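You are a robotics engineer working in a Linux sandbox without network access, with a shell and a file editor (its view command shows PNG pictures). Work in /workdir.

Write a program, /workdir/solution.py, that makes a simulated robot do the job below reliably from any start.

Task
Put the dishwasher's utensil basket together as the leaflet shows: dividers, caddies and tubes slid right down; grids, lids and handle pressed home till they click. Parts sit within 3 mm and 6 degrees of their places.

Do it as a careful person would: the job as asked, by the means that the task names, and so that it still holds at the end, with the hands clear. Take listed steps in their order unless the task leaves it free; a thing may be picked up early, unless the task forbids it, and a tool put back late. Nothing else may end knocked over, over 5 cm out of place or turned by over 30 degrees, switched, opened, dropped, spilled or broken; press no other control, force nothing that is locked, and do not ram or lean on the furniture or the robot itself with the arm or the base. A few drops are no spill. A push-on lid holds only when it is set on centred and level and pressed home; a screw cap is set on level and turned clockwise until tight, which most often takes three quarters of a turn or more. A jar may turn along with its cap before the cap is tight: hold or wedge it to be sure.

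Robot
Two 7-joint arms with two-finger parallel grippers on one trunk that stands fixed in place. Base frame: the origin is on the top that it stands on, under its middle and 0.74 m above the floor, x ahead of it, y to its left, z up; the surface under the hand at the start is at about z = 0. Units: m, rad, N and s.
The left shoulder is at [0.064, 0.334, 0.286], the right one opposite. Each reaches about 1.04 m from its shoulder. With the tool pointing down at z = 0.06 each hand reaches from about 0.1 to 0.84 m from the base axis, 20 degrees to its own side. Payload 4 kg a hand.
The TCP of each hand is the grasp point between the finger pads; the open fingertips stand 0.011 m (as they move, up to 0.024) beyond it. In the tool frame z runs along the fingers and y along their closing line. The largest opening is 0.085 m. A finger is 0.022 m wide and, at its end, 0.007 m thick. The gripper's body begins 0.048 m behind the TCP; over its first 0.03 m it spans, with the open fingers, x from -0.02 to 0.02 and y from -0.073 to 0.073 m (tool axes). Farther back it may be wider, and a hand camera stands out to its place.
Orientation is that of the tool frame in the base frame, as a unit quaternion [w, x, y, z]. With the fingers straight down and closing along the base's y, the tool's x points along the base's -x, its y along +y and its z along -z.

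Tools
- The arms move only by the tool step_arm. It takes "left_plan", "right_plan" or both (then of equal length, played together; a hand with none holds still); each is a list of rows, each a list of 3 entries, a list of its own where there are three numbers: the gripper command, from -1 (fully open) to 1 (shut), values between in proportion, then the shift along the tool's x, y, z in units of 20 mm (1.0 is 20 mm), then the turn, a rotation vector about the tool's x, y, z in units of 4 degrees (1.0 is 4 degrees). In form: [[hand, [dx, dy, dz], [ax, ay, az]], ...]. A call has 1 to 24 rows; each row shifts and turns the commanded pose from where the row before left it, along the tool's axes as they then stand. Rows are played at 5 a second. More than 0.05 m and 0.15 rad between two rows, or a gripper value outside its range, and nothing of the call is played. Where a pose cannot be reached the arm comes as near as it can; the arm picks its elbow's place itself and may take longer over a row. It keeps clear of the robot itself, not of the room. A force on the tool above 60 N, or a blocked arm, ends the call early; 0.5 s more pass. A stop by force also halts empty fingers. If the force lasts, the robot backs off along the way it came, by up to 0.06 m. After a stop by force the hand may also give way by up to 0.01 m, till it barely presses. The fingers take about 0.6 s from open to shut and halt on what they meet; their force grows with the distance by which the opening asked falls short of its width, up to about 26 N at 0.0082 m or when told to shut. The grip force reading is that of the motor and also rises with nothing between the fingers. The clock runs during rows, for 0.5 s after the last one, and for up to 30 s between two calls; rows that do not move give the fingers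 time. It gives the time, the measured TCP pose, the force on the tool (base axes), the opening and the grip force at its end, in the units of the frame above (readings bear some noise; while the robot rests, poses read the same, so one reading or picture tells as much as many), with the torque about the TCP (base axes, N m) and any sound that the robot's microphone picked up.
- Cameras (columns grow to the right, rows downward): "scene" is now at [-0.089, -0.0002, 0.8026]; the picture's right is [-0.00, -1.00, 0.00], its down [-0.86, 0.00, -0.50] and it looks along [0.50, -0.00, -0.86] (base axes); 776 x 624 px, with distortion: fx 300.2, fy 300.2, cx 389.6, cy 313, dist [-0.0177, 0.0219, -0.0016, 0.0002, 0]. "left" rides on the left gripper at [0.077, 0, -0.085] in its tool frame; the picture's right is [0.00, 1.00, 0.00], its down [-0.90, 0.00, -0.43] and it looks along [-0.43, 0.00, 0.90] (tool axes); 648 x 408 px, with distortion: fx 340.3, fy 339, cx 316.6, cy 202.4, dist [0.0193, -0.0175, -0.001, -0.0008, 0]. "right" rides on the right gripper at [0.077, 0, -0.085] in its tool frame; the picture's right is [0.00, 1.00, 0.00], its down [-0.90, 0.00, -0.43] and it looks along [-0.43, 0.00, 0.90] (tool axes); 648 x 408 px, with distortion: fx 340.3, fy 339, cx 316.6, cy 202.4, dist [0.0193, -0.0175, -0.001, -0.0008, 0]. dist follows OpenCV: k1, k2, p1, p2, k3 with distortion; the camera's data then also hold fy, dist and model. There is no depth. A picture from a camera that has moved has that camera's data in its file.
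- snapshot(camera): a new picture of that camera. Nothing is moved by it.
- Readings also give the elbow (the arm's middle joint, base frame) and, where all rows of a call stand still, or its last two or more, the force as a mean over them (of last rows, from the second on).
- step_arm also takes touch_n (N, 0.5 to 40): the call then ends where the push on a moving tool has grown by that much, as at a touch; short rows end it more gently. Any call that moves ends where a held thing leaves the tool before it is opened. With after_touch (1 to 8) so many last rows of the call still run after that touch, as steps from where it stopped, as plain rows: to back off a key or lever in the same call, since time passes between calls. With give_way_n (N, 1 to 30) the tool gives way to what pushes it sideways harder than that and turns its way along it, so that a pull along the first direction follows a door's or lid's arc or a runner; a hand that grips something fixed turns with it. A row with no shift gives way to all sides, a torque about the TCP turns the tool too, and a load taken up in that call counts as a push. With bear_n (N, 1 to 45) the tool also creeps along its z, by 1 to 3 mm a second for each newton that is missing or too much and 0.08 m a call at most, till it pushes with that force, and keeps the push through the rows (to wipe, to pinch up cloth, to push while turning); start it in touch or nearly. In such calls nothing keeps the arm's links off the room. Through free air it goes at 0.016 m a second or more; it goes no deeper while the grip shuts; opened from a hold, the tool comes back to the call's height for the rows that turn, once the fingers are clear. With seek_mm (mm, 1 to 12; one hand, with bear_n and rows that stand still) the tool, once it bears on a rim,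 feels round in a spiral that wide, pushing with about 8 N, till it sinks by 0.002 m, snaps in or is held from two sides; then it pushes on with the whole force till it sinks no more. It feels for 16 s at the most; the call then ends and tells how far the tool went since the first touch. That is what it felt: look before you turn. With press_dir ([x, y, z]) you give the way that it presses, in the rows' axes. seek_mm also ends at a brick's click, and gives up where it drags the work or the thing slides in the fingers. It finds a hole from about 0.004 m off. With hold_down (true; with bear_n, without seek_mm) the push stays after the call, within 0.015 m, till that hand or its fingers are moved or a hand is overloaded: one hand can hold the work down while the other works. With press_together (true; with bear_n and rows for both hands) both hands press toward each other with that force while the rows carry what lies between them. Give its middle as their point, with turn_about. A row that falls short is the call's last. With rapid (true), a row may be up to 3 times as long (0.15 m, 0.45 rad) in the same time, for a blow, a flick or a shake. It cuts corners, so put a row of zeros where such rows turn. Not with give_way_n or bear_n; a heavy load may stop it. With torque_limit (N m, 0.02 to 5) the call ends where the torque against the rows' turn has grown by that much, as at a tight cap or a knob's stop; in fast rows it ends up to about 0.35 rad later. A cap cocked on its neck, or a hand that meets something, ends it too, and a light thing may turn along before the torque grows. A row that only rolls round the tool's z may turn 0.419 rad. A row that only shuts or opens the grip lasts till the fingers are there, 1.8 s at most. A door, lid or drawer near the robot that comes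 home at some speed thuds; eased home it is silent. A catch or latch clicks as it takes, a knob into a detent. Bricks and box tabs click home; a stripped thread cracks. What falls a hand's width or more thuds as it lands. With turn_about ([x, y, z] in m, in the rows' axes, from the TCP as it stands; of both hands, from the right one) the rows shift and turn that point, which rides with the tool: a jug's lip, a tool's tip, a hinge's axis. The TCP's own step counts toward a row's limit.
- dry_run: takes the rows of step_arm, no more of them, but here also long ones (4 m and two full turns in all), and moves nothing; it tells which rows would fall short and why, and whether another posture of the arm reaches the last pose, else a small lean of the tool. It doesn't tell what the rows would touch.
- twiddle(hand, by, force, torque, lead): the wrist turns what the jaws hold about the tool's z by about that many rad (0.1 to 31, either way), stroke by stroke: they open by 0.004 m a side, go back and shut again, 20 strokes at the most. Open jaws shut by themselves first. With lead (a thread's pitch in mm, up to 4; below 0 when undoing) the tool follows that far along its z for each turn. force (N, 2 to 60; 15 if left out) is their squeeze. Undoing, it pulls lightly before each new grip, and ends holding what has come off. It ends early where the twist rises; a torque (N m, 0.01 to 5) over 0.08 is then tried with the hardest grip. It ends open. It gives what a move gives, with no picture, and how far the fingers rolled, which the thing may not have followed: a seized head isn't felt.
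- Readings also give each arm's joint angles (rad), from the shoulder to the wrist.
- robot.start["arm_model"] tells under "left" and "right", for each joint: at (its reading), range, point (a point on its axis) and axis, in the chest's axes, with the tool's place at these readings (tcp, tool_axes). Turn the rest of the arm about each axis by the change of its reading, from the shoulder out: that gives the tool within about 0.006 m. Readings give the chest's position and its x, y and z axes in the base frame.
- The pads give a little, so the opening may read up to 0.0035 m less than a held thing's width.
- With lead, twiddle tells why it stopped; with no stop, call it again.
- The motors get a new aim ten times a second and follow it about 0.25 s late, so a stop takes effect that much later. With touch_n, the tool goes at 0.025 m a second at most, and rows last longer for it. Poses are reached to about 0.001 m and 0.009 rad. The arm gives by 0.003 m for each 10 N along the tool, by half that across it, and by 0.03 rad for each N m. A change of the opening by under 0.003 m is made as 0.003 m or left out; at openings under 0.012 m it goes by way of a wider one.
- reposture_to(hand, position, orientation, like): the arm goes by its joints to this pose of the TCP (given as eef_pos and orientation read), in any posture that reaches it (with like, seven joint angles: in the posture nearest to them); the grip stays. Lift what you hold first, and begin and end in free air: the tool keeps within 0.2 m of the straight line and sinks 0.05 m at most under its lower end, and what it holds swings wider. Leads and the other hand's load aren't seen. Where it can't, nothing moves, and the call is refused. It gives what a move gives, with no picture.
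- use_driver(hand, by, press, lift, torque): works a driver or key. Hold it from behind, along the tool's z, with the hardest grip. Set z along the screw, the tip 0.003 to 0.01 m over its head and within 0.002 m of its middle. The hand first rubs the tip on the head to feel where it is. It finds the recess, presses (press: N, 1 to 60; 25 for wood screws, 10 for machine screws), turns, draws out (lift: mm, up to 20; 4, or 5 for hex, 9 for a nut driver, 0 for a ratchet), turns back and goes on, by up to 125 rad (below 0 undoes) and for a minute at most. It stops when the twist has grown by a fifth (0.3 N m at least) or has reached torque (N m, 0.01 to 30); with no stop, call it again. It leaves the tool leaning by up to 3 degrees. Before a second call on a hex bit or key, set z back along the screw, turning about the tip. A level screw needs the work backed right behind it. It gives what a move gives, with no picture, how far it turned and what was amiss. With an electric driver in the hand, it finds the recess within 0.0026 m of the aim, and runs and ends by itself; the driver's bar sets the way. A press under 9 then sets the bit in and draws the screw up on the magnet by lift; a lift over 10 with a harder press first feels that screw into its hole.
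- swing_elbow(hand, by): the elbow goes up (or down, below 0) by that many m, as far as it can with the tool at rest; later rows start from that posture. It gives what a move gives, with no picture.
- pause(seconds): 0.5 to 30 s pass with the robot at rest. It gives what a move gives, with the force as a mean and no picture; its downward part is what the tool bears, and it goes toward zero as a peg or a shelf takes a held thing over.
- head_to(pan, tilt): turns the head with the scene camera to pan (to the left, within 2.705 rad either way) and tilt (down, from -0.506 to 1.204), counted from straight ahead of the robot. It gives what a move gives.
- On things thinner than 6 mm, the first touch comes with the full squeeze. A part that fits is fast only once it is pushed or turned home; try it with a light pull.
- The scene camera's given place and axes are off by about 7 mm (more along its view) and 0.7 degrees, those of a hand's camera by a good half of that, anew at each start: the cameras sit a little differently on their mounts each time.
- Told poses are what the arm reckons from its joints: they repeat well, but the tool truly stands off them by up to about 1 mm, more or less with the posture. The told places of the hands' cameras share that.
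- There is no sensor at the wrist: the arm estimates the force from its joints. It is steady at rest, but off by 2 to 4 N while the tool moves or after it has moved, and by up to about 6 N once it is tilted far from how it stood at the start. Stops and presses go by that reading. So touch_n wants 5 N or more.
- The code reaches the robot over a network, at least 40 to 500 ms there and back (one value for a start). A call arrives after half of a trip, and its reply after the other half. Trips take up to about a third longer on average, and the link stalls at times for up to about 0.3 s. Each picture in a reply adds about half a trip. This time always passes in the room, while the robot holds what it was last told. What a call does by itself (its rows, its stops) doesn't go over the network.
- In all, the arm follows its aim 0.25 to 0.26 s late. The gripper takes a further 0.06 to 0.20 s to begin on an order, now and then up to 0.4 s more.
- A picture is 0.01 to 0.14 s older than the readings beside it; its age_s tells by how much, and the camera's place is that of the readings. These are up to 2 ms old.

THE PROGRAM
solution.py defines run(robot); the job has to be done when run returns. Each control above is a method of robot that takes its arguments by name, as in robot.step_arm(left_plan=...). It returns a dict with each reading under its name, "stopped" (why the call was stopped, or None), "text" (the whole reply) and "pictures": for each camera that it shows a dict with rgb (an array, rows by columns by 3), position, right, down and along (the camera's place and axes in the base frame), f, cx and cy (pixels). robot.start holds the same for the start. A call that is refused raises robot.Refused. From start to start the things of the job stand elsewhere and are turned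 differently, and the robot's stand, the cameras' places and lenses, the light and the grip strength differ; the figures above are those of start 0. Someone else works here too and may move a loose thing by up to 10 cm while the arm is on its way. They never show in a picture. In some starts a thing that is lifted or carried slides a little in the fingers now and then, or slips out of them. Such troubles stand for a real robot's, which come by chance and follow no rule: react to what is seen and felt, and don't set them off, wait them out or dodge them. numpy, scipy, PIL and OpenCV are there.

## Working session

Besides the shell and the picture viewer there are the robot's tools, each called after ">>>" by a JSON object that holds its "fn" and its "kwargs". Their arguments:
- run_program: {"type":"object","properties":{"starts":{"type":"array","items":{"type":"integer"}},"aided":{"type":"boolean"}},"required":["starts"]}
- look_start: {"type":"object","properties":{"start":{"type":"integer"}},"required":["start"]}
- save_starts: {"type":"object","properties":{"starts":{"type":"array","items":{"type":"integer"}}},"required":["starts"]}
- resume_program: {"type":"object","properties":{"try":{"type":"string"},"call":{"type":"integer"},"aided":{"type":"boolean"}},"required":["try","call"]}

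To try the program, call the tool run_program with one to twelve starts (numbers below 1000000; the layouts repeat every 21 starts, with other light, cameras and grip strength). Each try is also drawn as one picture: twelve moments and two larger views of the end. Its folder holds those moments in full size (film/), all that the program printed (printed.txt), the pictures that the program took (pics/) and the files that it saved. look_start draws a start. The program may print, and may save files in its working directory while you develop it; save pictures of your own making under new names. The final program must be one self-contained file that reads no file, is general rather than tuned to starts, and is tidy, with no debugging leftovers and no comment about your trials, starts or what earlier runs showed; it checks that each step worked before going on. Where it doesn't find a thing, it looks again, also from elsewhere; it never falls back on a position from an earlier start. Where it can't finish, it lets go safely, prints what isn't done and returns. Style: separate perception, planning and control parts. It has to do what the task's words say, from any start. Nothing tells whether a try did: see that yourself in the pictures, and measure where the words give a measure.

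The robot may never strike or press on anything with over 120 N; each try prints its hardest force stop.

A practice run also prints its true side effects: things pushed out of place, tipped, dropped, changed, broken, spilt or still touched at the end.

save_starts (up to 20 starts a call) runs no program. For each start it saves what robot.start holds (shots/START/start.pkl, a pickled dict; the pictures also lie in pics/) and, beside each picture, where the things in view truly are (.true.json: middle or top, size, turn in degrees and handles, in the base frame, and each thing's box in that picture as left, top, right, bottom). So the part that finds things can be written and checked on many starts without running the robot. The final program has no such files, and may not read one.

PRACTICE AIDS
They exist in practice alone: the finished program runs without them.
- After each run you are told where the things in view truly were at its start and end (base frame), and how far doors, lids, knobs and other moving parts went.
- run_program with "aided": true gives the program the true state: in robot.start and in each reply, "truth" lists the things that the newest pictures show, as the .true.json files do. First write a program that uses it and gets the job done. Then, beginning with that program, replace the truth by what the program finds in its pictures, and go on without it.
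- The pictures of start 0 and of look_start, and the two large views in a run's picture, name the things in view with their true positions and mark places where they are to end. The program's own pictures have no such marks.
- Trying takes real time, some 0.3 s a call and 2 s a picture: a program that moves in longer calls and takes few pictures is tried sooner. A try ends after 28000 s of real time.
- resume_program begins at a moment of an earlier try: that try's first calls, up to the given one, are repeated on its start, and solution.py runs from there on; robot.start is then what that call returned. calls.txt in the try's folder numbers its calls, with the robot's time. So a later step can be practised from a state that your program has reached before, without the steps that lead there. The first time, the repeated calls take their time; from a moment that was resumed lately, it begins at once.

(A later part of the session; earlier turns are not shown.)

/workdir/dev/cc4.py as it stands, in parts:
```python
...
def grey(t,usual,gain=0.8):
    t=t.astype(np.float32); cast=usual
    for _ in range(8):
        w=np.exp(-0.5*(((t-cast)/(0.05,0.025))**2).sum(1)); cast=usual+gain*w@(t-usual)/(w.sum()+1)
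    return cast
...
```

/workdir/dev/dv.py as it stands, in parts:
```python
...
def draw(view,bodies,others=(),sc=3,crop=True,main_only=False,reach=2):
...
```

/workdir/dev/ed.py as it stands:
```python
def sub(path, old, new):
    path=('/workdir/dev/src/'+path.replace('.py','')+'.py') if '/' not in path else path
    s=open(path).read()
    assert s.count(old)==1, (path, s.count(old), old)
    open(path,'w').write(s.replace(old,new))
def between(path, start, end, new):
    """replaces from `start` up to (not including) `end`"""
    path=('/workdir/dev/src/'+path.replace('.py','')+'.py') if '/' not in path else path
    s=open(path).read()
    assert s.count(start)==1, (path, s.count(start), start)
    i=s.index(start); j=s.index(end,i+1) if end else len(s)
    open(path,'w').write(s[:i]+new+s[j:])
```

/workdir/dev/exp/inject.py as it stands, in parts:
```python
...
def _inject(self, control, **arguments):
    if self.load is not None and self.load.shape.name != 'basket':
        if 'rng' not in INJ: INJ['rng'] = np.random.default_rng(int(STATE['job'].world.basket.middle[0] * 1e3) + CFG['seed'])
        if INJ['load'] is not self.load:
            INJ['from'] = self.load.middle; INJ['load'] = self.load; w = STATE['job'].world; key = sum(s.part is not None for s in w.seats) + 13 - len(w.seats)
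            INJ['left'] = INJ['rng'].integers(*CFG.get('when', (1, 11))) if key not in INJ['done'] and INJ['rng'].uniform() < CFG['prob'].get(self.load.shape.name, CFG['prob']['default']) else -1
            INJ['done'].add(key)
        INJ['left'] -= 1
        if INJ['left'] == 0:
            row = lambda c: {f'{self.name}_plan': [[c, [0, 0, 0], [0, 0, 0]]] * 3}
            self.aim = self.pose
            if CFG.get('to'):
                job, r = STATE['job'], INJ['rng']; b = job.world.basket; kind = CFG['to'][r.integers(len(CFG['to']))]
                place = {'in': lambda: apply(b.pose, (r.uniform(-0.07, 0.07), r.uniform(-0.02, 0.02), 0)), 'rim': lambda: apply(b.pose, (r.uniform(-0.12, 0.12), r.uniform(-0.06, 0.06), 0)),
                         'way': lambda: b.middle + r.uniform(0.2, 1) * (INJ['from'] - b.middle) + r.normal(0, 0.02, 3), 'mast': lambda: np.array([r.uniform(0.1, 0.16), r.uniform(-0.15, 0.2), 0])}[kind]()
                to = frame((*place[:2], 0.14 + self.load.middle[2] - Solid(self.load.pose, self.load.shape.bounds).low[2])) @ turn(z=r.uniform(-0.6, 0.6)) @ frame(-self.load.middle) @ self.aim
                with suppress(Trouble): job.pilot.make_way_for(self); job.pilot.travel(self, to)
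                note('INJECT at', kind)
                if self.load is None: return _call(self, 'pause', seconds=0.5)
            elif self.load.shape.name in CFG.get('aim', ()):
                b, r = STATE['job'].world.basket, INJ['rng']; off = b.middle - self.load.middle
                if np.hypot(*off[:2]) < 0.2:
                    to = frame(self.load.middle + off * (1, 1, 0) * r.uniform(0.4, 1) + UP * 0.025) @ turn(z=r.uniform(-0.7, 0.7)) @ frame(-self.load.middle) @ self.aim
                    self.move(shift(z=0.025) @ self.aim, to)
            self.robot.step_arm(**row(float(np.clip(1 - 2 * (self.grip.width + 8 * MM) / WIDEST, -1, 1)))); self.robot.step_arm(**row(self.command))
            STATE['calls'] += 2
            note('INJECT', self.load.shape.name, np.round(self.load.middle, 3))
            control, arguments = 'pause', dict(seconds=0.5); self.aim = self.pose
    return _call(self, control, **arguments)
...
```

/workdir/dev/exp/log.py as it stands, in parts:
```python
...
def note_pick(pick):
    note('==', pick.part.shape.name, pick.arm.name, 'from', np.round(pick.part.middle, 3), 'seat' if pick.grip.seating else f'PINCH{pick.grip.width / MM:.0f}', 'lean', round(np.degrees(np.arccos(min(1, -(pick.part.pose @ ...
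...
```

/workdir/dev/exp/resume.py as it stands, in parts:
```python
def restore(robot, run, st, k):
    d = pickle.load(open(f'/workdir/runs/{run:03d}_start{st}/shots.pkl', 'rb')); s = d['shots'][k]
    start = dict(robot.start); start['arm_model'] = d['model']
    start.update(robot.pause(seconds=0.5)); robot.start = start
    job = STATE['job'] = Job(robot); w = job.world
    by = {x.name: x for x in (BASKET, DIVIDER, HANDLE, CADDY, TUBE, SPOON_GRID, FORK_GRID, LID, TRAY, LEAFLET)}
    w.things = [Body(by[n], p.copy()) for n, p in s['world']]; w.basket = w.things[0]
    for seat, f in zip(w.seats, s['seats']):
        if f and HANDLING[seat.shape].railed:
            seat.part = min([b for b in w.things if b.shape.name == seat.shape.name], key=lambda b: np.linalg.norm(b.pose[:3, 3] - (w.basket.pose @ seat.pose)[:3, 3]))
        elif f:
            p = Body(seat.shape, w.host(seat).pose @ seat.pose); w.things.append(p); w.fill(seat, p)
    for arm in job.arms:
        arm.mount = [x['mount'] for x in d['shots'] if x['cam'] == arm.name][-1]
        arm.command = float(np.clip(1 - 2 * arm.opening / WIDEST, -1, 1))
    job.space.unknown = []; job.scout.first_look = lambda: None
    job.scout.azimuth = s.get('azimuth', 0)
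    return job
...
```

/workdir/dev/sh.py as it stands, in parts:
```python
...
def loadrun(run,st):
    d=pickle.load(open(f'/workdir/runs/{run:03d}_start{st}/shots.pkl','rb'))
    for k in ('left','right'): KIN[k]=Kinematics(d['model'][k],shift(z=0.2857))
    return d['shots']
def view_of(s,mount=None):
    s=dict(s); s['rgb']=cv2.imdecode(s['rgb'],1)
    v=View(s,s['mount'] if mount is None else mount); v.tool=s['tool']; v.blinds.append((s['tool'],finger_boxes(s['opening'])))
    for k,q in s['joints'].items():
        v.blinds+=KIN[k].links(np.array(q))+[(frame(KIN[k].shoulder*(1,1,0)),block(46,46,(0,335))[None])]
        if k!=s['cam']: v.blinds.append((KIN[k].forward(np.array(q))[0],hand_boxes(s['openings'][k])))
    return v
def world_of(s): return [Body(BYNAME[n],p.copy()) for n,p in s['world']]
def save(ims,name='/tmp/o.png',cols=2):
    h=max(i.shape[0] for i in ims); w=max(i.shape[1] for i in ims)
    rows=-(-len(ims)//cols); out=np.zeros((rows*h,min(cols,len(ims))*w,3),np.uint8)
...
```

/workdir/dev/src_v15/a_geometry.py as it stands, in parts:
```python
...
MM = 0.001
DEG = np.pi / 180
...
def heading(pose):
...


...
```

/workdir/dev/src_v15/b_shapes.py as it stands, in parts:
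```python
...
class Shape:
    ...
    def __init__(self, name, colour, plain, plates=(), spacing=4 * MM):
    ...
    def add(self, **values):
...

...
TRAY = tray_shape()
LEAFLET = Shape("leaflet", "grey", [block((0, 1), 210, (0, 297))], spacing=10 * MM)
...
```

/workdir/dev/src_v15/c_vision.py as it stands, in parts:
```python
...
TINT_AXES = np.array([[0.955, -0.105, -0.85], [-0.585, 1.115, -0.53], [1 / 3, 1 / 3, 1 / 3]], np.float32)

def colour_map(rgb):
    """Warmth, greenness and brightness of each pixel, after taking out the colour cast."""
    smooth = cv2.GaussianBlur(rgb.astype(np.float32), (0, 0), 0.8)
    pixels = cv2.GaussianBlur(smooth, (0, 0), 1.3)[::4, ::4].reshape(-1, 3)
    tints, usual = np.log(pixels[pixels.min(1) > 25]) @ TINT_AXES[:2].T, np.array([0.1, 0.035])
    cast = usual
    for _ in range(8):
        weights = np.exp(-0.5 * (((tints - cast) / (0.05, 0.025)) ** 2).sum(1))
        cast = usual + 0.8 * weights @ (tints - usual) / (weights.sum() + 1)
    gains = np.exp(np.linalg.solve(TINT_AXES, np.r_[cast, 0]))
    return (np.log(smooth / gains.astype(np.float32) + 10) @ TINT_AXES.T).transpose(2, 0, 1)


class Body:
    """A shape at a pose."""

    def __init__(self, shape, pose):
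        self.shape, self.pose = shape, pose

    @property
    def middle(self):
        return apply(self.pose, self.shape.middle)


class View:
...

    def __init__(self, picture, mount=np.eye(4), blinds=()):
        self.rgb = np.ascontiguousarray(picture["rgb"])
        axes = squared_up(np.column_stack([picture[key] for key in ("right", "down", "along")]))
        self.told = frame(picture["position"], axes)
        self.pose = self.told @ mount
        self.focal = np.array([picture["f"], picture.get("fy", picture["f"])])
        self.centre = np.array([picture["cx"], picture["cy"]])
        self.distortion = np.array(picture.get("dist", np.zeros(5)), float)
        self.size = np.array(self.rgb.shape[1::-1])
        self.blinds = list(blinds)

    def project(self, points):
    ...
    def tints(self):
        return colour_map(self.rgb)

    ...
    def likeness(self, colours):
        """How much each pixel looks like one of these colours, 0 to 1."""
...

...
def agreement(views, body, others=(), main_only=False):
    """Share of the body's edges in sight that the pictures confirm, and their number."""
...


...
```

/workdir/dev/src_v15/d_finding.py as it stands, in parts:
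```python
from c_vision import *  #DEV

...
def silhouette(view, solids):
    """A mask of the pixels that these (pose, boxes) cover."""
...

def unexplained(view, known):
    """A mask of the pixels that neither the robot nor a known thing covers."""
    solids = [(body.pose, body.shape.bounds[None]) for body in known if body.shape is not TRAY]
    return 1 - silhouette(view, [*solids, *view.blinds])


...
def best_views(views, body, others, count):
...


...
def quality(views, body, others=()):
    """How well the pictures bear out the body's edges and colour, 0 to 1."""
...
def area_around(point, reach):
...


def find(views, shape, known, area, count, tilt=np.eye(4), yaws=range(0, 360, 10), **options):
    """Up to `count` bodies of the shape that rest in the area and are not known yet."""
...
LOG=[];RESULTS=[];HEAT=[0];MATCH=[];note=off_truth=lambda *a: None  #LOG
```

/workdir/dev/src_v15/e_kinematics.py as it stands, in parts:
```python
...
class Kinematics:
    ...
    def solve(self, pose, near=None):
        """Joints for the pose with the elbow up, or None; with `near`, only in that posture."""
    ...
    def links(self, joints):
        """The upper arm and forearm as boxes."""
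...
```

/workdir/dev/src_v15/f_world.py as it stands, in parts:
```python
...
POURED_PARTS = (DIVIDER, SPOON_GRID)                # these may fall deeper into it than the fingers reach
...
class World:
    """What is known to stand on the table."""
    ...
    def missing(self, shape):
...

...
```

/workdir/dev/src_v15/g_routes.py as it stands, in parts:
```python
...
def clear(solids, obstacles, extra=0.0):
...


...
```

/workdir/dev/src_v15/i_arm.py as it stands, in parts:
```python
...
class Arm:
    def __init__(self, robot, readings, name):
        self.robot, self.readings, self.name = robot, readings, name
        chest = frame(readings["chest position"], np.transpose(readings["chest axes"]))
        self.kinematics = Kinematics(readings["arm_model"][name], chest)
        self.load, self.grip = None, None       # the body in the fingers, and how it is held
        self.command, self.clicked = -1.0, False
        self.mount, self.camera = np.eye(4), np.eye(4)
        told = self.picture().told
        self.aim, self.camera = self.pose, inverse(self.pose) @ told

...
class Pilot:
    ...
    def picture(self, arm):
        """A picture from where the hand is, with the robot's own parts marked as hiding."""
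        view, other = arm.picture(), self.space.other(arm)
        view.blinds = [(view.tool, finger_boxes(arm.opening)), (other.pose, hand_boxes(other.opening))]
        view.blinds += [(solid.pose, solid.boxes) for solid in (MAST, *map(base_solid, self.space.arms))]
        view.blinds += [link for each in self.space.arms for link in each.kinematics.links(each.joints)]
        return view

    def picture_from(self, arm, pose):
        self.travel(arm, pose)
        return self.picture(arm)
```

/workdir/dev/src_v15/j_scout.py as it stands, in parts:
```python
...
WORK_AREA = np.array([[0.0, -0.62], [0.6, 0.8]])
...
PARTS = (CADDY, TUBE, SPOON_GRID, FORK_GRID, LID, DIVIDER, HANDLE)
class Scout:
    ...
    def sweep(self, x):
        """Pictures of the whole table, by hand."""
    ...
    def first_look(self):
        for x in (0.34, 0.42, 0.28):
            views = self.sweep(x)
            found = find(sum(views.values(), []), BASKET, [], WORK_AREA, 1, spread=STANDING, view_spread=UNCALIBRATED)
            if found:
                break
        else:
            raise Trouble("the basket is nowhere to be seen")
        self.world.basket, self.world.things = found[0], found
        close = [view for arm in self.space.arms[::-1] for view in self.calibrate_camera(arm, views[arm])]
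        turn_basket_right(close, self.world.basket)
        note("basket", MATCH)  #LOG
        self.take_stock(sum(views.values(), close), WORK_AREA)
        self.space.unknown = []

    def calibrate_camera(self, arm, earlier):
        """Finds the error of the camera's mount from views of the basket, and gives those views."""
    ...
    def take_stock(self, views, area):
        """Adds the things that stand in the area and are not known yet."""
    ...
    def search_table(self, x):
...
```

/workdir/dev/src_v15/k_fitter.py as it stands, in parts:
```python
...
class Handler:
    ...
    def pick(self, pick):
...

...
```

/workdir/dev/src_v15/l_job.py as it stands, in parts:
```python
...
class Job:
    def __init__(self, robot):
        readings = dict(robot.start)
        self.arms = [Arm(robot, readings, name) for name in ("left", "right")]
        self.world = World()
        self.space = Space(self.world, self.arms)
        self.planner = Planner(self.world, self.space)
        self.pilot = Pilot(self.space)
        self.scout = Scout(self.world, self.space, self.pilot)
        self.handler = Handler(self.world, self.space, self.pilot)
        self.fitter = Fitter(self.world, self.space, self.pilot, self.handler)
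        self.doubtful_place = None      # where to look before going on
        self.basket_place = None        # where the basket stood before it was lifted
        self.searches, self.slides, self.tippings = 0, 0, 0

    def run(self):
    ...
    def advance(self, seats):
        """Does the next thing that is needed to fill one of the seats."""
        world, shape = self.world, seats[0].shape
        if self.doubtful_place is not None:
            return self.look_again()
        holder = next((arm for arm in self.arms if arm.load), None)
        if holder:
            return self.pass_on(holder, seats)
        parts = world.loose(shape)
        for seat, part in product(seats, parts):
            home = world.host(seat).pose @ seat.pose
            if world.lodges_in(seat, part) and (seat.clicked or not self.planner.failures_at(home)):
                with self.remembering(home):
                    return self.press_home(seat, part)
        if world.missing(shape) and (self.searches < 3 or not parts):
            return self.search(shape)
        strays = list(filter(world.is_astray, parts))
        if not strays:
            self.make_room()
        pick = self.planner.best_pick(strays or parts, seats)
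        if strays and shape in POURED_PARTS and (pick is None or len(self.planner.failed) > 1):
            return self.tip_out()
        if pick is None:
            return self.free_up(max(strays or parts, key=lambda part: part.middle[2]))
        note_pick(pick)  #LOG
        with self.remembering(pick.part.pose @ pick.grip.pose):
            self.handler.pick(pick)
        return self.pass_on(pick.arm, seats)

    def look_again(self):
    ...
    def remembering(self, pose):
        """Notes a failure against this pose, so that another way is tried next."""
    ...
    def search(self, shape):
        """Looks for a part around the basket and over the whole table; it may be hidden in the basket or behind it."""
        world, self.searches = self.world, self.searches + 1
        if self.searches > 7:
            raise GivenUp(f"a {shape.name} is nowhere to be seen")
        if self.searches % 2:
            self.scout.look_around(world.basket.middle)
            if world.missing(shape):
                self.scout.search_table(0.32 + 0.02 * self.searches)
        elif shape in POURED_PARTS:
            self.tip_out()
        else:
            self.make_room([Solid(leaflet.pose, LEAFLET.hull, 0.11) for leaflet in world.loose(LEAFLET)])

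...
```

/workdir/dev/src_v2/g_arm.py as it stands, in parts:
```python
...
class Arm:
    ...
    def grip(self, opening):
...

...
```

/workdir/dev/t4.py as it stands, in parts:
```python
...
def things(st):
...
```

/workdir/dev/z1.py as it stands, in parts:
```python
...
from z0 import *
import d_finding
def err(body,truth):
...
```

```bash
cd /workdir/dev; cat > e1.py <<'EOF'
from ed import *
between('c_vision','def colour_map(rgb):','class Body:','''def colour_map(rgb, cast):
    """Warmth, greenness and brightness of each pixel, after taking out the colour cast."""
    gains = np.exp(np.linalg.solve(TINT_AXES, np.r_[cast, 0])).astype(np.float32)
    smooth = cv2.GaussianBlur(rgb.astype(np.float32), (0, 0), 0.8)
    return (np.log(smooth / gains + 10) @ TINT_AXES.T).transpose(2, 0, 1)


''')
sub('c_vision','def __init__(self, picture, mount=np.eye(4), blinds=()):','def __init__(self, picture, mount):')
sub('c_vision','        self.blinds = list(blinds)\n','        self.tool, self.blinds, self.cast = None, [], np.zeros(2)\n')
sub('c_vision','return colour_map(self.rgb)','return colour_map(self.rgb, self.cast)')
sub('d_finding','def unexplained(view, known):','''def colour_cast(view, fingers):
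    """The warmth and greenness that light and camera add, as seen on the fingers, which are a warm grey."""
    mask = cv2.erode(silhouette(view, [fingers]), np.ones((25, 25))) > 0
    pixels = cv2.GaussianBlur(view.rgb.astype(np.float32), (0, 0), 1.5)[mask]
    return (0.73, 0.9) * np.median(np.log(pixels + 0.5) @ TINT_AXES[:2].T, axis=0) - (0.03, 0.02)


def unexplained(view, known):''')
sub('i_arm','''        self.mount, self.camera = np.eye(4), np.eye(4)
''','''        self.mount, self.camera, self.casts = np.eye(4), np.eye(4), []
''')
sub('i_arm','''        view.blinds += [link for each in self.space.arms for link in each.kinematics.links(each.joints)]
''','''        view.blinds += [link for each in self.space.arms for link in each.kinematics.links(each.joints)]
        if not arm.load:
            arm.casts.append(colour_cast(view, view.blinds[0]))
        view.cast = np.median(arm.casts, axis=0)
''')
sub('j_scout','''        self.take_stock(sum(views.values(), close), WORK_AREA)
''','''        self.take_stock(sum(views.values(), close), WORK_AREA)
        if any(map(self.world.missing, (*PARTS, TRAY, LEAFLET))):
            self.search_table(0.42)
''')
sub('l_job','''        self.searches, self.slides, self.tippings = 0, 0, 0
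''','''        self.picked_shapes = set()
        self.searches, self.slides, self.tippings = 0, 0, 0
''')
sub('l_job','''        note_pick(pick)  #LOG
        with self.remembering(pick.part.pose @ pick.grip.pose):
            self.handler.pick(pick)
        return''','''        note_pick(pick)  #LOG
        self.picked_shapes.add(shape)
        with self.remembering(pick.part.pose @ pick.grip.pose):
            self.handler.pick(pick)
        return''')
sub('l_job','        elif shape in POURED_PARTS:\n','        elif shape in POURED_PARTS and shape in self.picked_shapes:\n')
EOF
cat ed.py; python3 e1.py; grep -n "View(" *.py exp/*.py | cut -c1-140 | head -30; grep -n "unknown" src/*.py; cat z1.sh; sed -n 1,40p z1.py
```

```text
def sub(path, old, new):
    path=('/workdir/dev/src/'+path.replace('.py','')+'.py') if '/' not in path else path
    s=open(path).read()
    assert s.count(old)==1, (path, s.count(old), old)
    open(path,'w').write(s.replace(old,new))
def between(path, start, end, new):
    """replaces from `start` up to (not including) `end`"""
    path=('/workdir/dev/src/'+path.replace('.py','')+'.py') if '/' not in path else path
    s=open(path).read()
    assert s.count(start)==1, (path, s.count(start), start)
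    i=s.index(start); j=s.index(end,i+1) if end else len(s)
    open(path,'w').write(s[:i]+new+s[j:])
cal1.py:7:    views=[View(sh[i],blinds=blinds0(sh[i])) for i in ids]
clean_v4.py:1957:        view = View(reply["pictures"][self.name], self.mount)
data.py:20:    v=View(s,mount)
dims.py:5:def V(r,i): s=S[r][i]; return View(s,C[s['cam']][0],blinds0(s))
sh.py:13:    v=View(s,s['mount'] if mount is None else mount); v.tool=s['tool']; v.blinds.append((s['tool'],finger_boxes(s['opening'])))
t5.py:6:    v=View(sh[i]); T=shift(.4,.2,.3)@turn(z=yaw*DEG)@DOWN
u4.py:9:        v=View(dict(s,rgb=np.zeros((408,648,3),np.uint8)),s['mount']); p=apply(h[0].pose,[[0,0,.14]])
exp/x3.py:9:    tool=View(pic).told@inverse(a.camera)
src/c_vision.py:257:    unknowns = [*dict.fromkeys(plays.values()), *own, *mount]
src/c_vision.py:258:    column = {play: slice(6 * k, 6 * k + 6) for k, play in enumerate(unknowns)}
src/c_vision.py:259:    stiffness = np.concatenate([play.spread for play in unknowns]) ** -2.0
src/c_vision.py:266:            load = -stiffness * np.concatenate([play.twist for play in unknowns])
src/c_vision.py:282:            for play in unknowns:
src/g_routes.py:82:        self.unknown = UNSURVEYED
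src/g_routes.py:103:                *self.unknown, *self.thing_solids(without)]
src/j_scout.py:45:        self.space.unknown = []
#!/bin/bash
export OMP_NUM_THREADS=1 OPENBLAS_NUM_THREADS=1
python3 z1.py "$1" 0 > /tmp/z0.txt 2>&1 & python3 z1.py "$1" 1 > /tmp/z1.txt 2>&1; wait
cat /tmp/z0.txt /tmp/z1.txt | sort -k2 -n > /tmp/z.txt; grep -v "^ok" /tmp/z.txt; grep -c "^ok" /tmp/z.txt; awk '{s+=$NF} END {print s/NR " s each"}' /tmp/z.txt
"""z1.py part-name-or-all half : offline find_tumbled on cases.pkl"""
from z0 import *
import d_finding
def err(body,truth):
    if not truth: return 999
    return min(np.linalg.norm(body.middle-t['centre']) for t in truth)/MM
cases=pickle.load(open('cases.pkl','rb')); sel=sys.argv[1]; half=int(sys.argv[2])
todo=[i for i,c in enumerate(cases) if sel in ('all',c[3]) or str(i) in sel.split(',')]
for i in todo[half::2] if half<2 else todo:
    c=cases[i]; shape,views,W,spot,truth=load_case(c); LOG.clear(); t0=time.process_time()
    n=max(1,len(truth)); found=find_by_holes(views,W,area_around(spot,0.2),n) if shape is DIVIDER else []
    K=W+found; weak=[]
    if len(found)<n:
        for b,m in find_tumbled(views,shape,K,area_around(spot,0.2),n-len(found)+3):
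            if m<LIKELY+0.1: weak.append(f'{m:.2f}:{err(b,truth):.0f}')
            if m>LIKELY: found.append(b); K.append(b)
            if len(found)==n: break
    inb=['B' if box_distance(apply(inverse(W[0].pose),np.array([t['centre']])),BASKET.bounds[None])[0]<0 else '' for t in truth]
    es=[err(b,truth) for b in found]; verdict='WRONG' if any(e>4 for e in es) else 'ok' if len(es)==len(truth) else 'MISS'
    print(verdict,i,c[0],c[1],c[2][0],shape.name,' '.join(f"{i}z{t['centre'][2]/MM:.0f}t{t['tilt']}" for t,i in zip(truth,inb)),'|',
          ' ; '.join(f"sup{s:.2f} rough{err(Body(shape,p[0]),truth):.0f} "+' '.join(f"{m:.2f}:{err(b,truth):.0f}" for b,m in sorted(r,key=lambda x:-x[1])[:2]) for s,p,r in LOG[:2]),'WEAK'*bool(weak),*weak,f'{time.process_time()-t0:.0f}s',flush=True)
```

```bash
cd /workdir/dev; cat > e2.py <<'EOF'
from ed import *
sub('j_scout','''            self.search_table(0.42)
''','''            with suppress(Trouble):
                self.take_stock(sum(self.sweep(0.42).values(), []), WORK_AREA)
''')
sub('/workdir/dev/sh.py',"""    return d['shots']
""","""    CAST.clear(); casts={}
    for s in d['shots'][2:]:
        if not s['load'] and len(casts.setdefault(s['cam'],[]))<8:
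            v=view_of(s); casts[s['cam']].append(colour_cast(v,v.blinds[0]))
    for s in d['shots']: s['cast']=np.median(casts.get(s['cam'],[[0.13,0.045]]),0)
    return d['shots']
""")
sub('/workdir/dev/sh.py',"KIN={}\n","KIN={}; CAST={}\n")
sub('/workdir/dev/sh.py',"v.tool=s['tool']; ","v.tool=s['tool']; v.cast=s.get('cast',np.zeros(2)); ")
sub('/workdir/dev/exp/resume.py',"""        arm.command = float""","""        arm.casts = [x['cast'] for x in d['shots'] if x['cam'] == arm.name and 'cast' in x][-3:]
        arm.command = float""")
EOF
python3 e2.py; cat z0.py; cat exp/log.py | head -70
```

```text
"""builds the list of look-around cases with a missing part"""
import os
from v2 import *
import re,glob
NAMES = {'divider': 'basket divider', 'handle': 'basket handle', 'caddy lid': 'caddy lid', 'tube': 'chopstick tube', 'fork grid': 'fork grid', 'spoon grid': 'spoon grid', 'caddy': 'side caddy'}
def truth_of(sh,ks,W,shape,spot):
    T={tuple(np.round(t['centre'],2)):t for k in ks for t in sh[k]['truth'] or [] if t['name']==NAMES[shape.name]}.values()
    seated=[Body(p,W[0].pose@q) for p,q in W[0].shape.pieces]
    return [t for t in T if all(np.linalg.norm(b.middle-t['centre'])>6*MM for b in W+seated if b.shape is shape) and np.abs(t['centre'][:2]-spot).max()<0.2]
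def load_case(c):
    run,st,ks,name,spot=c[:5]; sh=loadrun(run,st); shape=BYNAME[name]
    w=full_world(sh[ks[-1]]) if run!=16 else None; W=w.things if w else world_of(sh[ks[0]])
    if w:
        nxt=sh[min(ks[-1]+1,len(sh)-1)]; 
        if gap_between(nxt['world'][0][1],w.basket.pose)[0]<0.12: w.put(w.basket,nxt['world'][0][1])
        allT=[t for k in ks for t in sh[k]['truth'] if t['name']==NAMES[name]]
        W=[b for b in W if b.shape is not shape or b in w.assembly or np.abs(b.middle[:2]-spot).max()>0.25 or any(np.linalg.norm(b.middle-t['centre'])<4*MM for t in allT) and is_upright(b)]
    return shape,[view_of(sh[k]) for k in ks],W,np.array(spot),truth_of(sh,ks,W,shape,np.array(spot))
if __name__=='__main__':
  cases=[]
  for d in sorted(glob.glob('/workdir/runs/0*')):
    run,st=map(int,re.findall(r'(\d+)_start(\d+)',d)[0])
    if run<16 or run in (18,19,25) or not os.path.exists(d+'/shots.pkl'): continue
    sh=loadrun(run,st); seen=set(); last=None
    for l in open(d+'/log.txt'):
        m=re.search(r'DROP (.*?) (\d+) (\d) (\[.*?\])',l)
        if m: cases.append((run,st,list(range(int(m[2]),int(m[2])+int(m[3]))),m[1],eval(m[4]))); continue
        m=re.search(r' p(\d+) +tumbled ([a-z ]+?) \d',l)
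        if m and run!=16 and (m[1],m[2]) not in seen:
            seen.add((m[1],m[2])); k=int(m[1]); ks=list(range(k-3,k+1))
            vs=[view_of(sh[j]) for j in ks]
            A=sum(np.eye(3)-np.outer(a,a) for v in vs for a in [v.pose[:3,2]]); b=sum((np.eye(3)-np.outer(a,a))@v.pose[:3,3] for v in vs for a in [v.pose[:3,2]])
            if len({sh[j]['cam'] for j in ks})>1 or np.ptp([v.tool[2,3] for v in vs])<0.002 and abs(vs[0].tool[2,3]-0.32)<0.003: continue
            c=(run,st,ks,m[2],np.linalg.solve(A,b)[:2].tolist())
            T=load_case(c)[4]; key=[np.round(t['centre'],2).tolist() for t in T]
            if T and (key!=last or run==22): cases.append(c)
            last=key
  pickle.dump(cases,open('cases.pkl','wb')); print(len(cases),[sum(c[3]==n for c in cases) for n in NAMES])
import pickle, time, traceback
SH = []; TRUTH = {}; STATE = dict(t=0.0, calls=0)
LOGF = None
NAMES = {'divider': 'basket divider', 'handle': 'basket handle', 'caddy lid': 'caddy lid', 'tube': 'chopstick tube', 'fork grid': 'fork grid', 'spoon grid': 'spoon grid', 'caddy': 'side caddy', 'basket': 'utensil basket'}
def tw(a, b):
    t = twist_between(a, b); return np.round(np.r_[t[:3] / MM, t[3:] / DEG], 1)
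def note(*a):
    global LOGF
    if LOGF is None: LOGF = open('log.txt', 'w')
    print(f"{STATE['t']:6.1f} c{STATE['calls']} p{len(SH) - 1}", *a, file=LOGF, flush=True)
def note_reply(arm, control, arguments, reply):
    STATE['t'] = reply.get('time_s', STATE['t']); STATE['calls'] += 1
    if reply.get('heard') and reply['heard'] != 'snap': note('   heard', reply['heard'])
    s = reply['stopped']
    if s and 'changed by as much as was asked' not in s: note('   stopped', control, s[:160], arm.read('ft_force'))
    elif not s and hasattr(arm, 'aim'):
        d, a = gap_between(arm.aim, arm.pose)
        if (d > 3 * MM or a > 1.5 * DEG) and abs(arm.read('ft_force')[2]) < 6: note('   short', arm.name, control, tw(arm.aim, arm.pose), np.round(arm.joints, 2), reply['text'][:0])
def note_picture(arm, reply, view):
    STATE['calls'] += 1
    d = dict(reply['pictures'][arm.name]); d['rgb'] = cv2.imencode('.png', d['rgb'])[1]
    d.update(cam=arm.name, truth=reply.get('truth'), tool=view.tool, opening=arm.opening, mount=arm.mount, held=arm.held if arm.load else None, seats=[(s.part is not None) for s in STATE['job'].world.seats] if 'job' in STATE else [], load=arm.load and arm.load.shape.name,
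             joints={k: arm.readings[k + '_joint angles'] for k in ('left', 'right')}, openings={k: arm.readings[k + '_opening'] for k in ('left', 'right')},
             world=[(b.shape.name, b.pose) for b in STATE['job'].world.things] if 'job' in STATE else [], t=STATE['t'])
    SH.append(d)
    if reply.get('truth'): STATE['truth'] = reply['truth']
def off_truth(body):
    c = [t for t in STATE.get('truth', []) if t['name'] == NAMES.get(body.shape.name)]
    if not c: return ''
    t = min(c, key=lambda t: np.linalg.norm(t['centre'] - body.middle))
    y = wrap(heading(body.pose) - t['yaw'] * DEG) / DEG
    if body.shape.name not in ('basket', 'caddy', 'tube'): y = (y + 90) % 180 - 90
    return f"truth{np.round(np.r_[(body.middle - t['centre']) / MM, y], 1).tolist()} tilt {t['tilt']}"
def note_world(world):
    note('world', ' '.join(f"{b.shape.name}({b.middle[0]/MM:.0f},{b.middle[1]/MM:.0f},{b.middle[2]/MM:.0f}|{heading(b.pose)/DEG:.0f})" for b in world.things))
def note_pick(pick):
    note('==', pick.part.shape.name, pick.arm.name, 'from', np.round(pick.part.middle, 3), 'seat' if pick.grip.seating else f'PINCH{pick.grip.width / MM:.0f}', 'lean', round(np.degrees(np.arccos(min(1, -(pick.part.pose @ pick.grip.pose)[2, 2])))), 'cost', round(pick.cost, 1))
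def note_placing(p):
    note('  ->', 'LAY' if not p else 'seat' if p.seat else 'HANDOVER' if p.taking else 'STOPOVER', p and np.round(p.goal[:3, 3], 3), p and round(heading(p.goal) / DEG), p and round(p.cost, 1))
def note_room(space, arm, joints, obstacles):
    if joints is None: return note('  room: no ik')
    solids = arm_solids(arm, joints, arm.opening)
    gap = min(s.gap(o) - o.margin for s in solids for o in obstacles)
    if gap < -2.5 * MM: note('  room', round(gap / MM, 1), arm.load and arm.load.shape.name)
def note_route(arm, route):
    if not route or len(route) > 1: note('  route', arm.name, route and len(route))
def run(robot):
    np.set_printoptions(suppress=True, linewidth=200)
    t0 = time.process_time()
    try:
        STATE['job'] = Job(robot); experiment(STATE['job'])
    except Exception:
        note(traceback.format_exc()); print(traceback.format_exc()[-400:])
    finally:
        note('cpu', round(time.process_time() - t0))
        pickle.dump(dict(shots=SH, model=robot.start['arm_model']), open('shots.pkl', 'wb'))
def experiment(job): job.run()
```

```bash
cd /workdir/dev; sed -i "s/    SH.append(d)/    if getattr(arm, 'casts', None): d['cast'] = np.median(arm.casts, axis=0)\n    SH.append(d)/" exp/log.py
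cat > fl1.py <<'EOF'
from sh import *
import j_scout, d_finding
from j_scout import *
j_scout.note=j_scout.note_world=lambda *a:None
for a in sys.argv[1:]:
    run,st=map(int,a.split(':')); sh=loadrun(run,st); t0=time.process_time()
    k0=next(k for k,s in enumerate(sh) if s['world'] and len(s['world'])>3); old=world_of(sh[k0])
    views=[view_of(s,next(x for x in sh[k0:] if x['cam']==s['cam'])['mount']) for s in sh[2:k0]]
    w=World(); w.basket=old[0]; w.things=[w.basket]; LOG.clear()
    Scout(w,None,None).take_stock(views,WORK_AREA)
    miss={s.name:w.missing(s) for s in (*PARTS,TRAY,LEAFLET) if w.missing(s)}
    diff=[(b.shape.name,np.round(b.middle,3)) for b in w.things if min([np.linalg.norm(b.middle-o.middle) for o in old if o.shape is b.shape]+[9])>4*MM]
    print(a,'missing',miss,'diff',diff,'trays',[(np.round(p,2).tolist(),round(m,2)) for n,p,m,b in LOG if n=='tray'],'lowest',min((round(quality(best_views(views,b,w.things,4),b,w.things),2),b.shape.name) for b in w.things[1:] if b.shape not in (TRAY,LEAFLET)),round(time.process_time()-t0),flush=True)
EOF
export OMP_NUM_THREADS=1 OPENBLAS_NUM_THREADS=1; python3 fl1.py 44:128 38:6 39:109 39:111 > /tmp/a.txt 2>&1 & python3 fl1.py 37:2 22:16 26:30 30:1 > /tmp/b.txt 2>&1; wait; cat /tmp/a.txt /tmp/b.txt
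```

```text
44:128 missing {} diff [('tray', array([0.36, 0.36, 0.01])), ('tray', array([ 0.34, -0.23,  0.01])), ('divider', array([0.42, 0.44, 0.05])), ('divider', array([0.42, 0.36, 0.05])), ('handle', array([0.42, 0.29, 0.08]))] trays [([0.36, 0.37, 0.44], np.float32(0.6)), ([0.33, -0.23, 0.38], np.float32(0.52)), ([0.24, 0.34, 0.26], np.float32(0.45)), ([0.48, 0.36, 0.2], np.float32(0.54)), ([0.21, -0.24, 0.2], np.float32(0.28)), ([0.46, -0.23, 0.19], np.float32(0.16)), ([0.22, -0.38, 0.18], np.float32(0.23)), ([0.34, 0.25, 0.18], np.float32(0.4))] lowest (0.57, 'tube') 37
38:6 missing {} diff [('tray', array([ 0.34, -0.18,  0.  ]))] trays [([0.34, 0.45, 0.45], np.float32(0.59)), ([0.33, -0.18, 0.35], np.float32(0.59)), ([0.46, 0.43, 0.25], np.float32(0.35)), ([0.22, 0.46, 0.24], np.float32(0.29)), ([0.21, -0.21, 0.22], np.float32(0.4)), ([0.33, 0.33, 0.21], 0.59), ([0.45, -0.17, 0.19], np.float32(0.33)), ([0.22, -0.33, 0.18], np.float32(0.27))] lowest (0.62, 'handle') 37
39:109 missing {'tray': 1} diff [] trays [([0.34, 0.43, 0.45], 0.54), ([0.33, -0.18, 0.3], np.float32(0.42)), ([0.22, 0.42, 0.25], np.float32(0.28)), ([0.33, 0.31, 0.21], np.float32(0.43)), ([0.46, 0.42, 0.21], np.float32(0.28)), ([0.33, 0.55, 0.19], np.float32(0.47)), ([0.21, -0.21, 0.16], np.float32(0.32)), ([0.21, 0.54, 0.15], np.float32(0.29))] lowest (0.56, 'caddy') 52
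39:111 missing {} diff [] trays [([0.34, 0.45, 0.46], 0.62), ([0.33, -0.18, 0.39], 0.62), ([0.46, 0.43, 0.26], np.float32(0.6)), ([0.21, -0.21, 0.26], np.float32(0.42)), ([0.22, 0.46, 0.24], np.float32(0.29)), ([0.45, -0.17, 0.22], np.float32(0.23)), ([0.33, 0.33, 0.22], 0.63), ([0.3, -0.3, 0.21], np.float32(0.32))] lowest (0.64, 'handle') 35
37:2 missing {'tray': 1} diff [] trays [([0.36, 0.37, 0.56], 0.62), ([0.33, -0.23, 0.36], np.float32(0.39)), ([0.24, 0.34, 0.33], 0.33), ([0.48, 0.39, 0.26], 0.6), ([0.34, 0.25, 0.22], 0.64), ([0.27, 0.46, 0.22], 0.4), ([0.21, -0.2, 0.19], np.float32(0.26)), ([0.46, -0.23, 0.19], np.float32(0.17))] lowest (0.6, 'caddy lid') 42
22:16 missing {} diff [] trays [([0.36, 0.43, 0.52], 0.6), ([0.34, -0.18, 0.34], np.float32(0.51)), ([0.24, 0.4, 0.31], 0.57), ([0.48, 0.45, 0.24], 0.61), ([0.34, 0.31, 0.22], 0.62), ([0.21, 0.52, 0.2], np.float32(0.21)), ([0.34, 0.55, 0.2], 0.43), ([0.21, -0.21, 0.19], np.float32(0.28))] lowest (0.61, 'handle') 31
26:30 missing {'tray': 1} diff [] trays [([0.34, 0.46, 0.41], np.float32(0.58)), ([0.34, -0.18, 0.29], np.float32(0.38)), ([0.33, 0.34, 0.23], np.float32(0.54)), ([0.22, 0.45, 0.22], np.float32(0.32)), ([0.5, 0.46, 0.19], np.float32(0.21)), ([0.22, -0.2, 0.17], np.float32(0.41)), ([0.22, -0.33, 0.14], np.float32(0.27)), ([0.46, -0.17, 0.14], np.float32(0.15))] lowest (0.56, 'caddy lid') 39
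30:1 missing {} diff [('leaflet', array([0.6 , 0.1 , 0.13]))] trays [([0.34, 0.4, 0.56], 0.59), ([0.33, -0.23, 0.5], 0.64), ([0.22, 0.39, 0.32], 0.61), ([0.21, -0.2, 0.31], 0.45), ([0.46, 0.42, 0.3], np.float32(0.38)), ([0.45, -0.24, 0.27], np.float32(0.45)), ([0.33, 0.28, 0.24], 0.57), ([0.38, -0.35, 0.24], np.float32(0.41))] lowest (0.62, 'spoon grid') 35
```

```bash
cd /workdir/dev; grep -n "^TRAY" -A6 src/b_shapes.py; cat > fl2.py <<'EOF'
from sh import *
ims=[]
for run,st,p in ((26,30,(0.34,-0.18)),(37,2,(0.33,-0.23))):
    sh=loadrun(run,st)
    k0=next(k for k,s in enumerate(sh) if s['world'] and len(s['world'])>3); old=world_of(sh[k0])
    views=[view_of(s,next(x for x in sh[k0:] if x['cam']==s['cam'])['mount']) for s in sh[2:k0]]
    LOG.clear(); find(views,TRAY,old,area_around(np.array(p),0.02),1)
    b=LOG[0][3]; print(b.middle,heading(b.pose)/DEG,LOG[0][2],[t for s in sh[2:k0] for t in s['truth'] or [] if 'tray' in t['name']][:1])
    vs=best_views(views,b,old,4); print([np.round(agreement([v],b,old),2) for v in vs])
    ims+=[draw(vs[0],[b],old,sc=1,crop=False),(np.dstack([vs[0].likeness(('brown',))]*3)*255).astype(np.uint8)[::-1,::-1]]
save(ims)
EOF
python3 fl2.py
```

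```text
205:TRAY = tray_shape()
206-LEAFLET = Shape("leaflet", "grey", [block((0, 1), 210, (0, 297))], spacing=10 * MM)
207-LEAFLET_LEAN = turn(y=30 * DEG)
208-BASKET = basket_shape()
209-DIVIDER = divider_shape()
210-HANDLE = handle_shape()
211-CADDY = caddy_shape()Traceback (most recent call last):
  File "/workdir/dev/fl2.py", line 8, in <module>
    b=LOG[0][3]; print(b.middle,heading(b.pose)/DEG,LOG[0][2],[t for s in sh[2:k0] for t in s['truth'] or [] if 'tray' in t['name']][:1])
      ~~~^^^
IndexError: list index out of range
```

View /tmp/o.png

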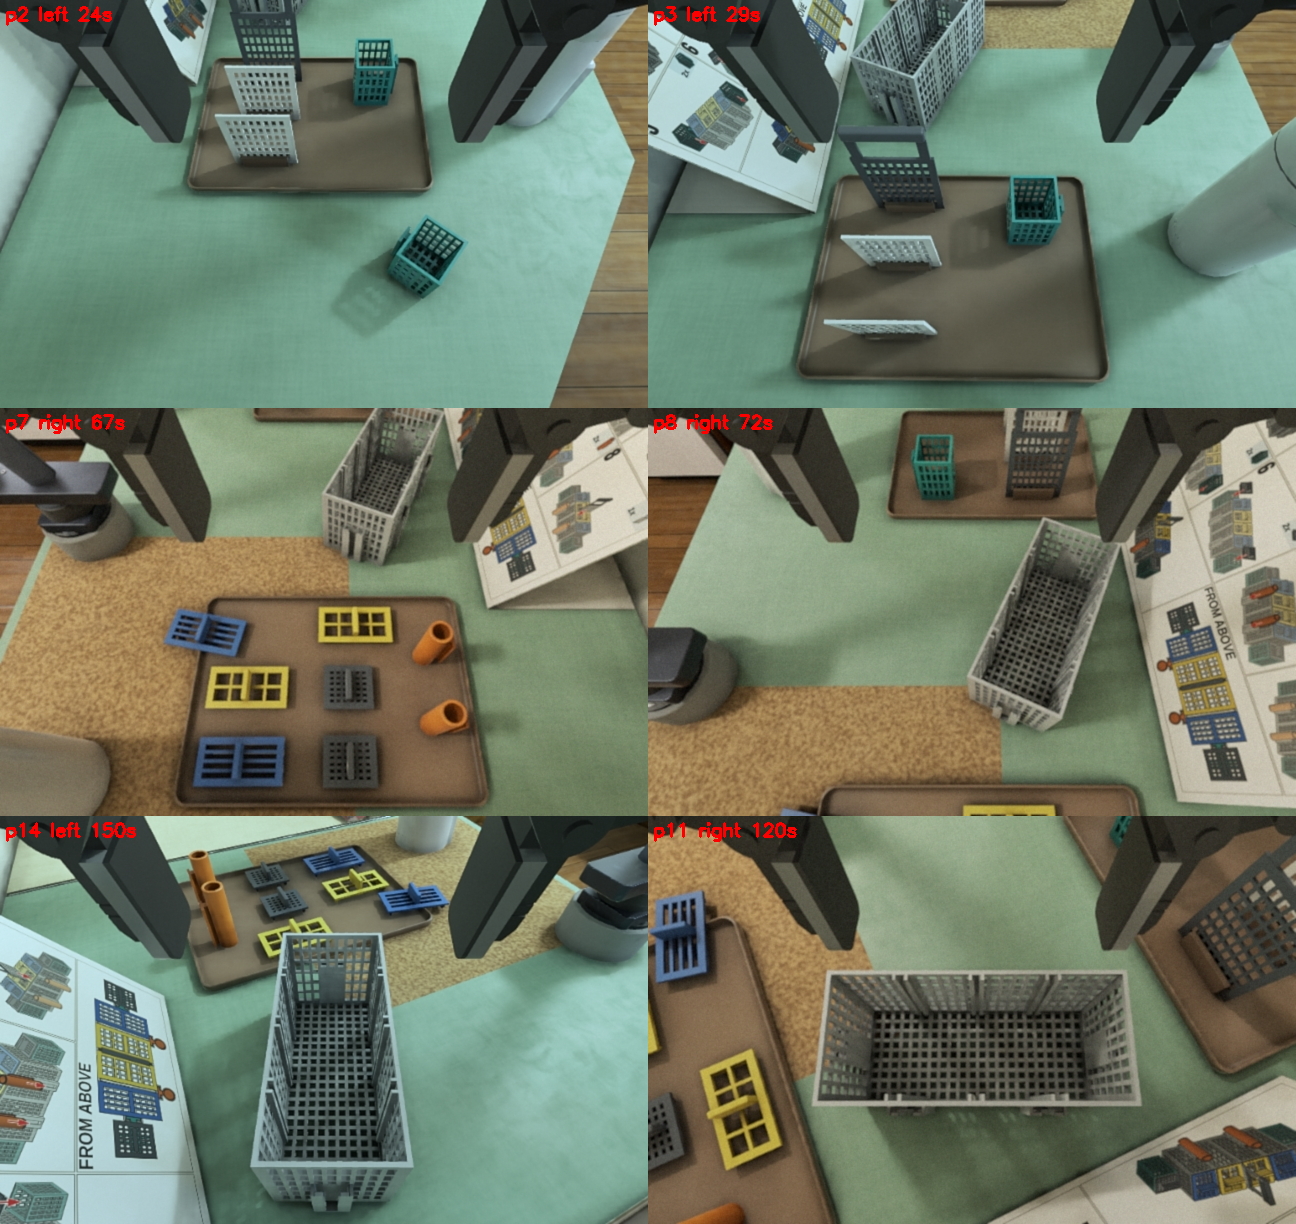

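```bash
cd /workdir/dev; grep -n "^def tray_shape" -A12 src/b_shapes.py; sed -i 's/area_around(np.array(p),0.02)/area_around(np.array(p),0.25)/' fl2.py; python3 fl2.py
```

```text
199:def tray_shape():
200-    rims = [block((117 * side, 120 * side), 150, (3, 12)) for side in (-1, 1)]
201-    rims += [block(110, (157 * side, 160 * side), (3, 12)) for side in (-1, 1)]
202-    return Shape("tray", "brown", [block(117, 157, (0, 4)), *rims], spacing=10 * MM)
203-
204-
205-TRAY = tray_shape()
206-LEAFLET = Shape("leaflet", "grey", [block((0, 1), 210, (0, 297))], spacing=10 * MM)
207-LEAFLET_LEAN = turn(y=30 * DEG)
208-BASKET = basket_shape()
209-DIVIDER = divider_shape()
210-HANDLE = handle_shape()
211-CADDY = caddy_shape()
[ 0.34 -0.18  0.01] 90.84693474661154 0.43223104 [{'name': 'divider tray', 'centre': [0.34, 0.45, 0.012], 'size': [0.24, 0.32, 0.024], 'yaw': -90.0, 'tilt': 0, 'foot_top_z': [0.0, 0.024]}]
[array([  0.44, 229.  ]), array([  0.45, 265.  ]), array([  0.55, 262.  ]), array([  0.45, 259.  ])]
[ 0.34 -0.23  0.  ] -89.9440030990328 0.48078722 [{'name': 'divider tray', 'centre': [0.363, 0.364, 0.012], 'size': [0.24, 0.32, 0.024], 'yaw': -91.0, 'tilt': 0, 'foot_top_z': [0.0, 0.024]}]
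[array([  0.58, 179.  ]), array([  0.49, 257.  ]), array([  0.41, 248.  ]), array([  0.58, 170.  ])]
```

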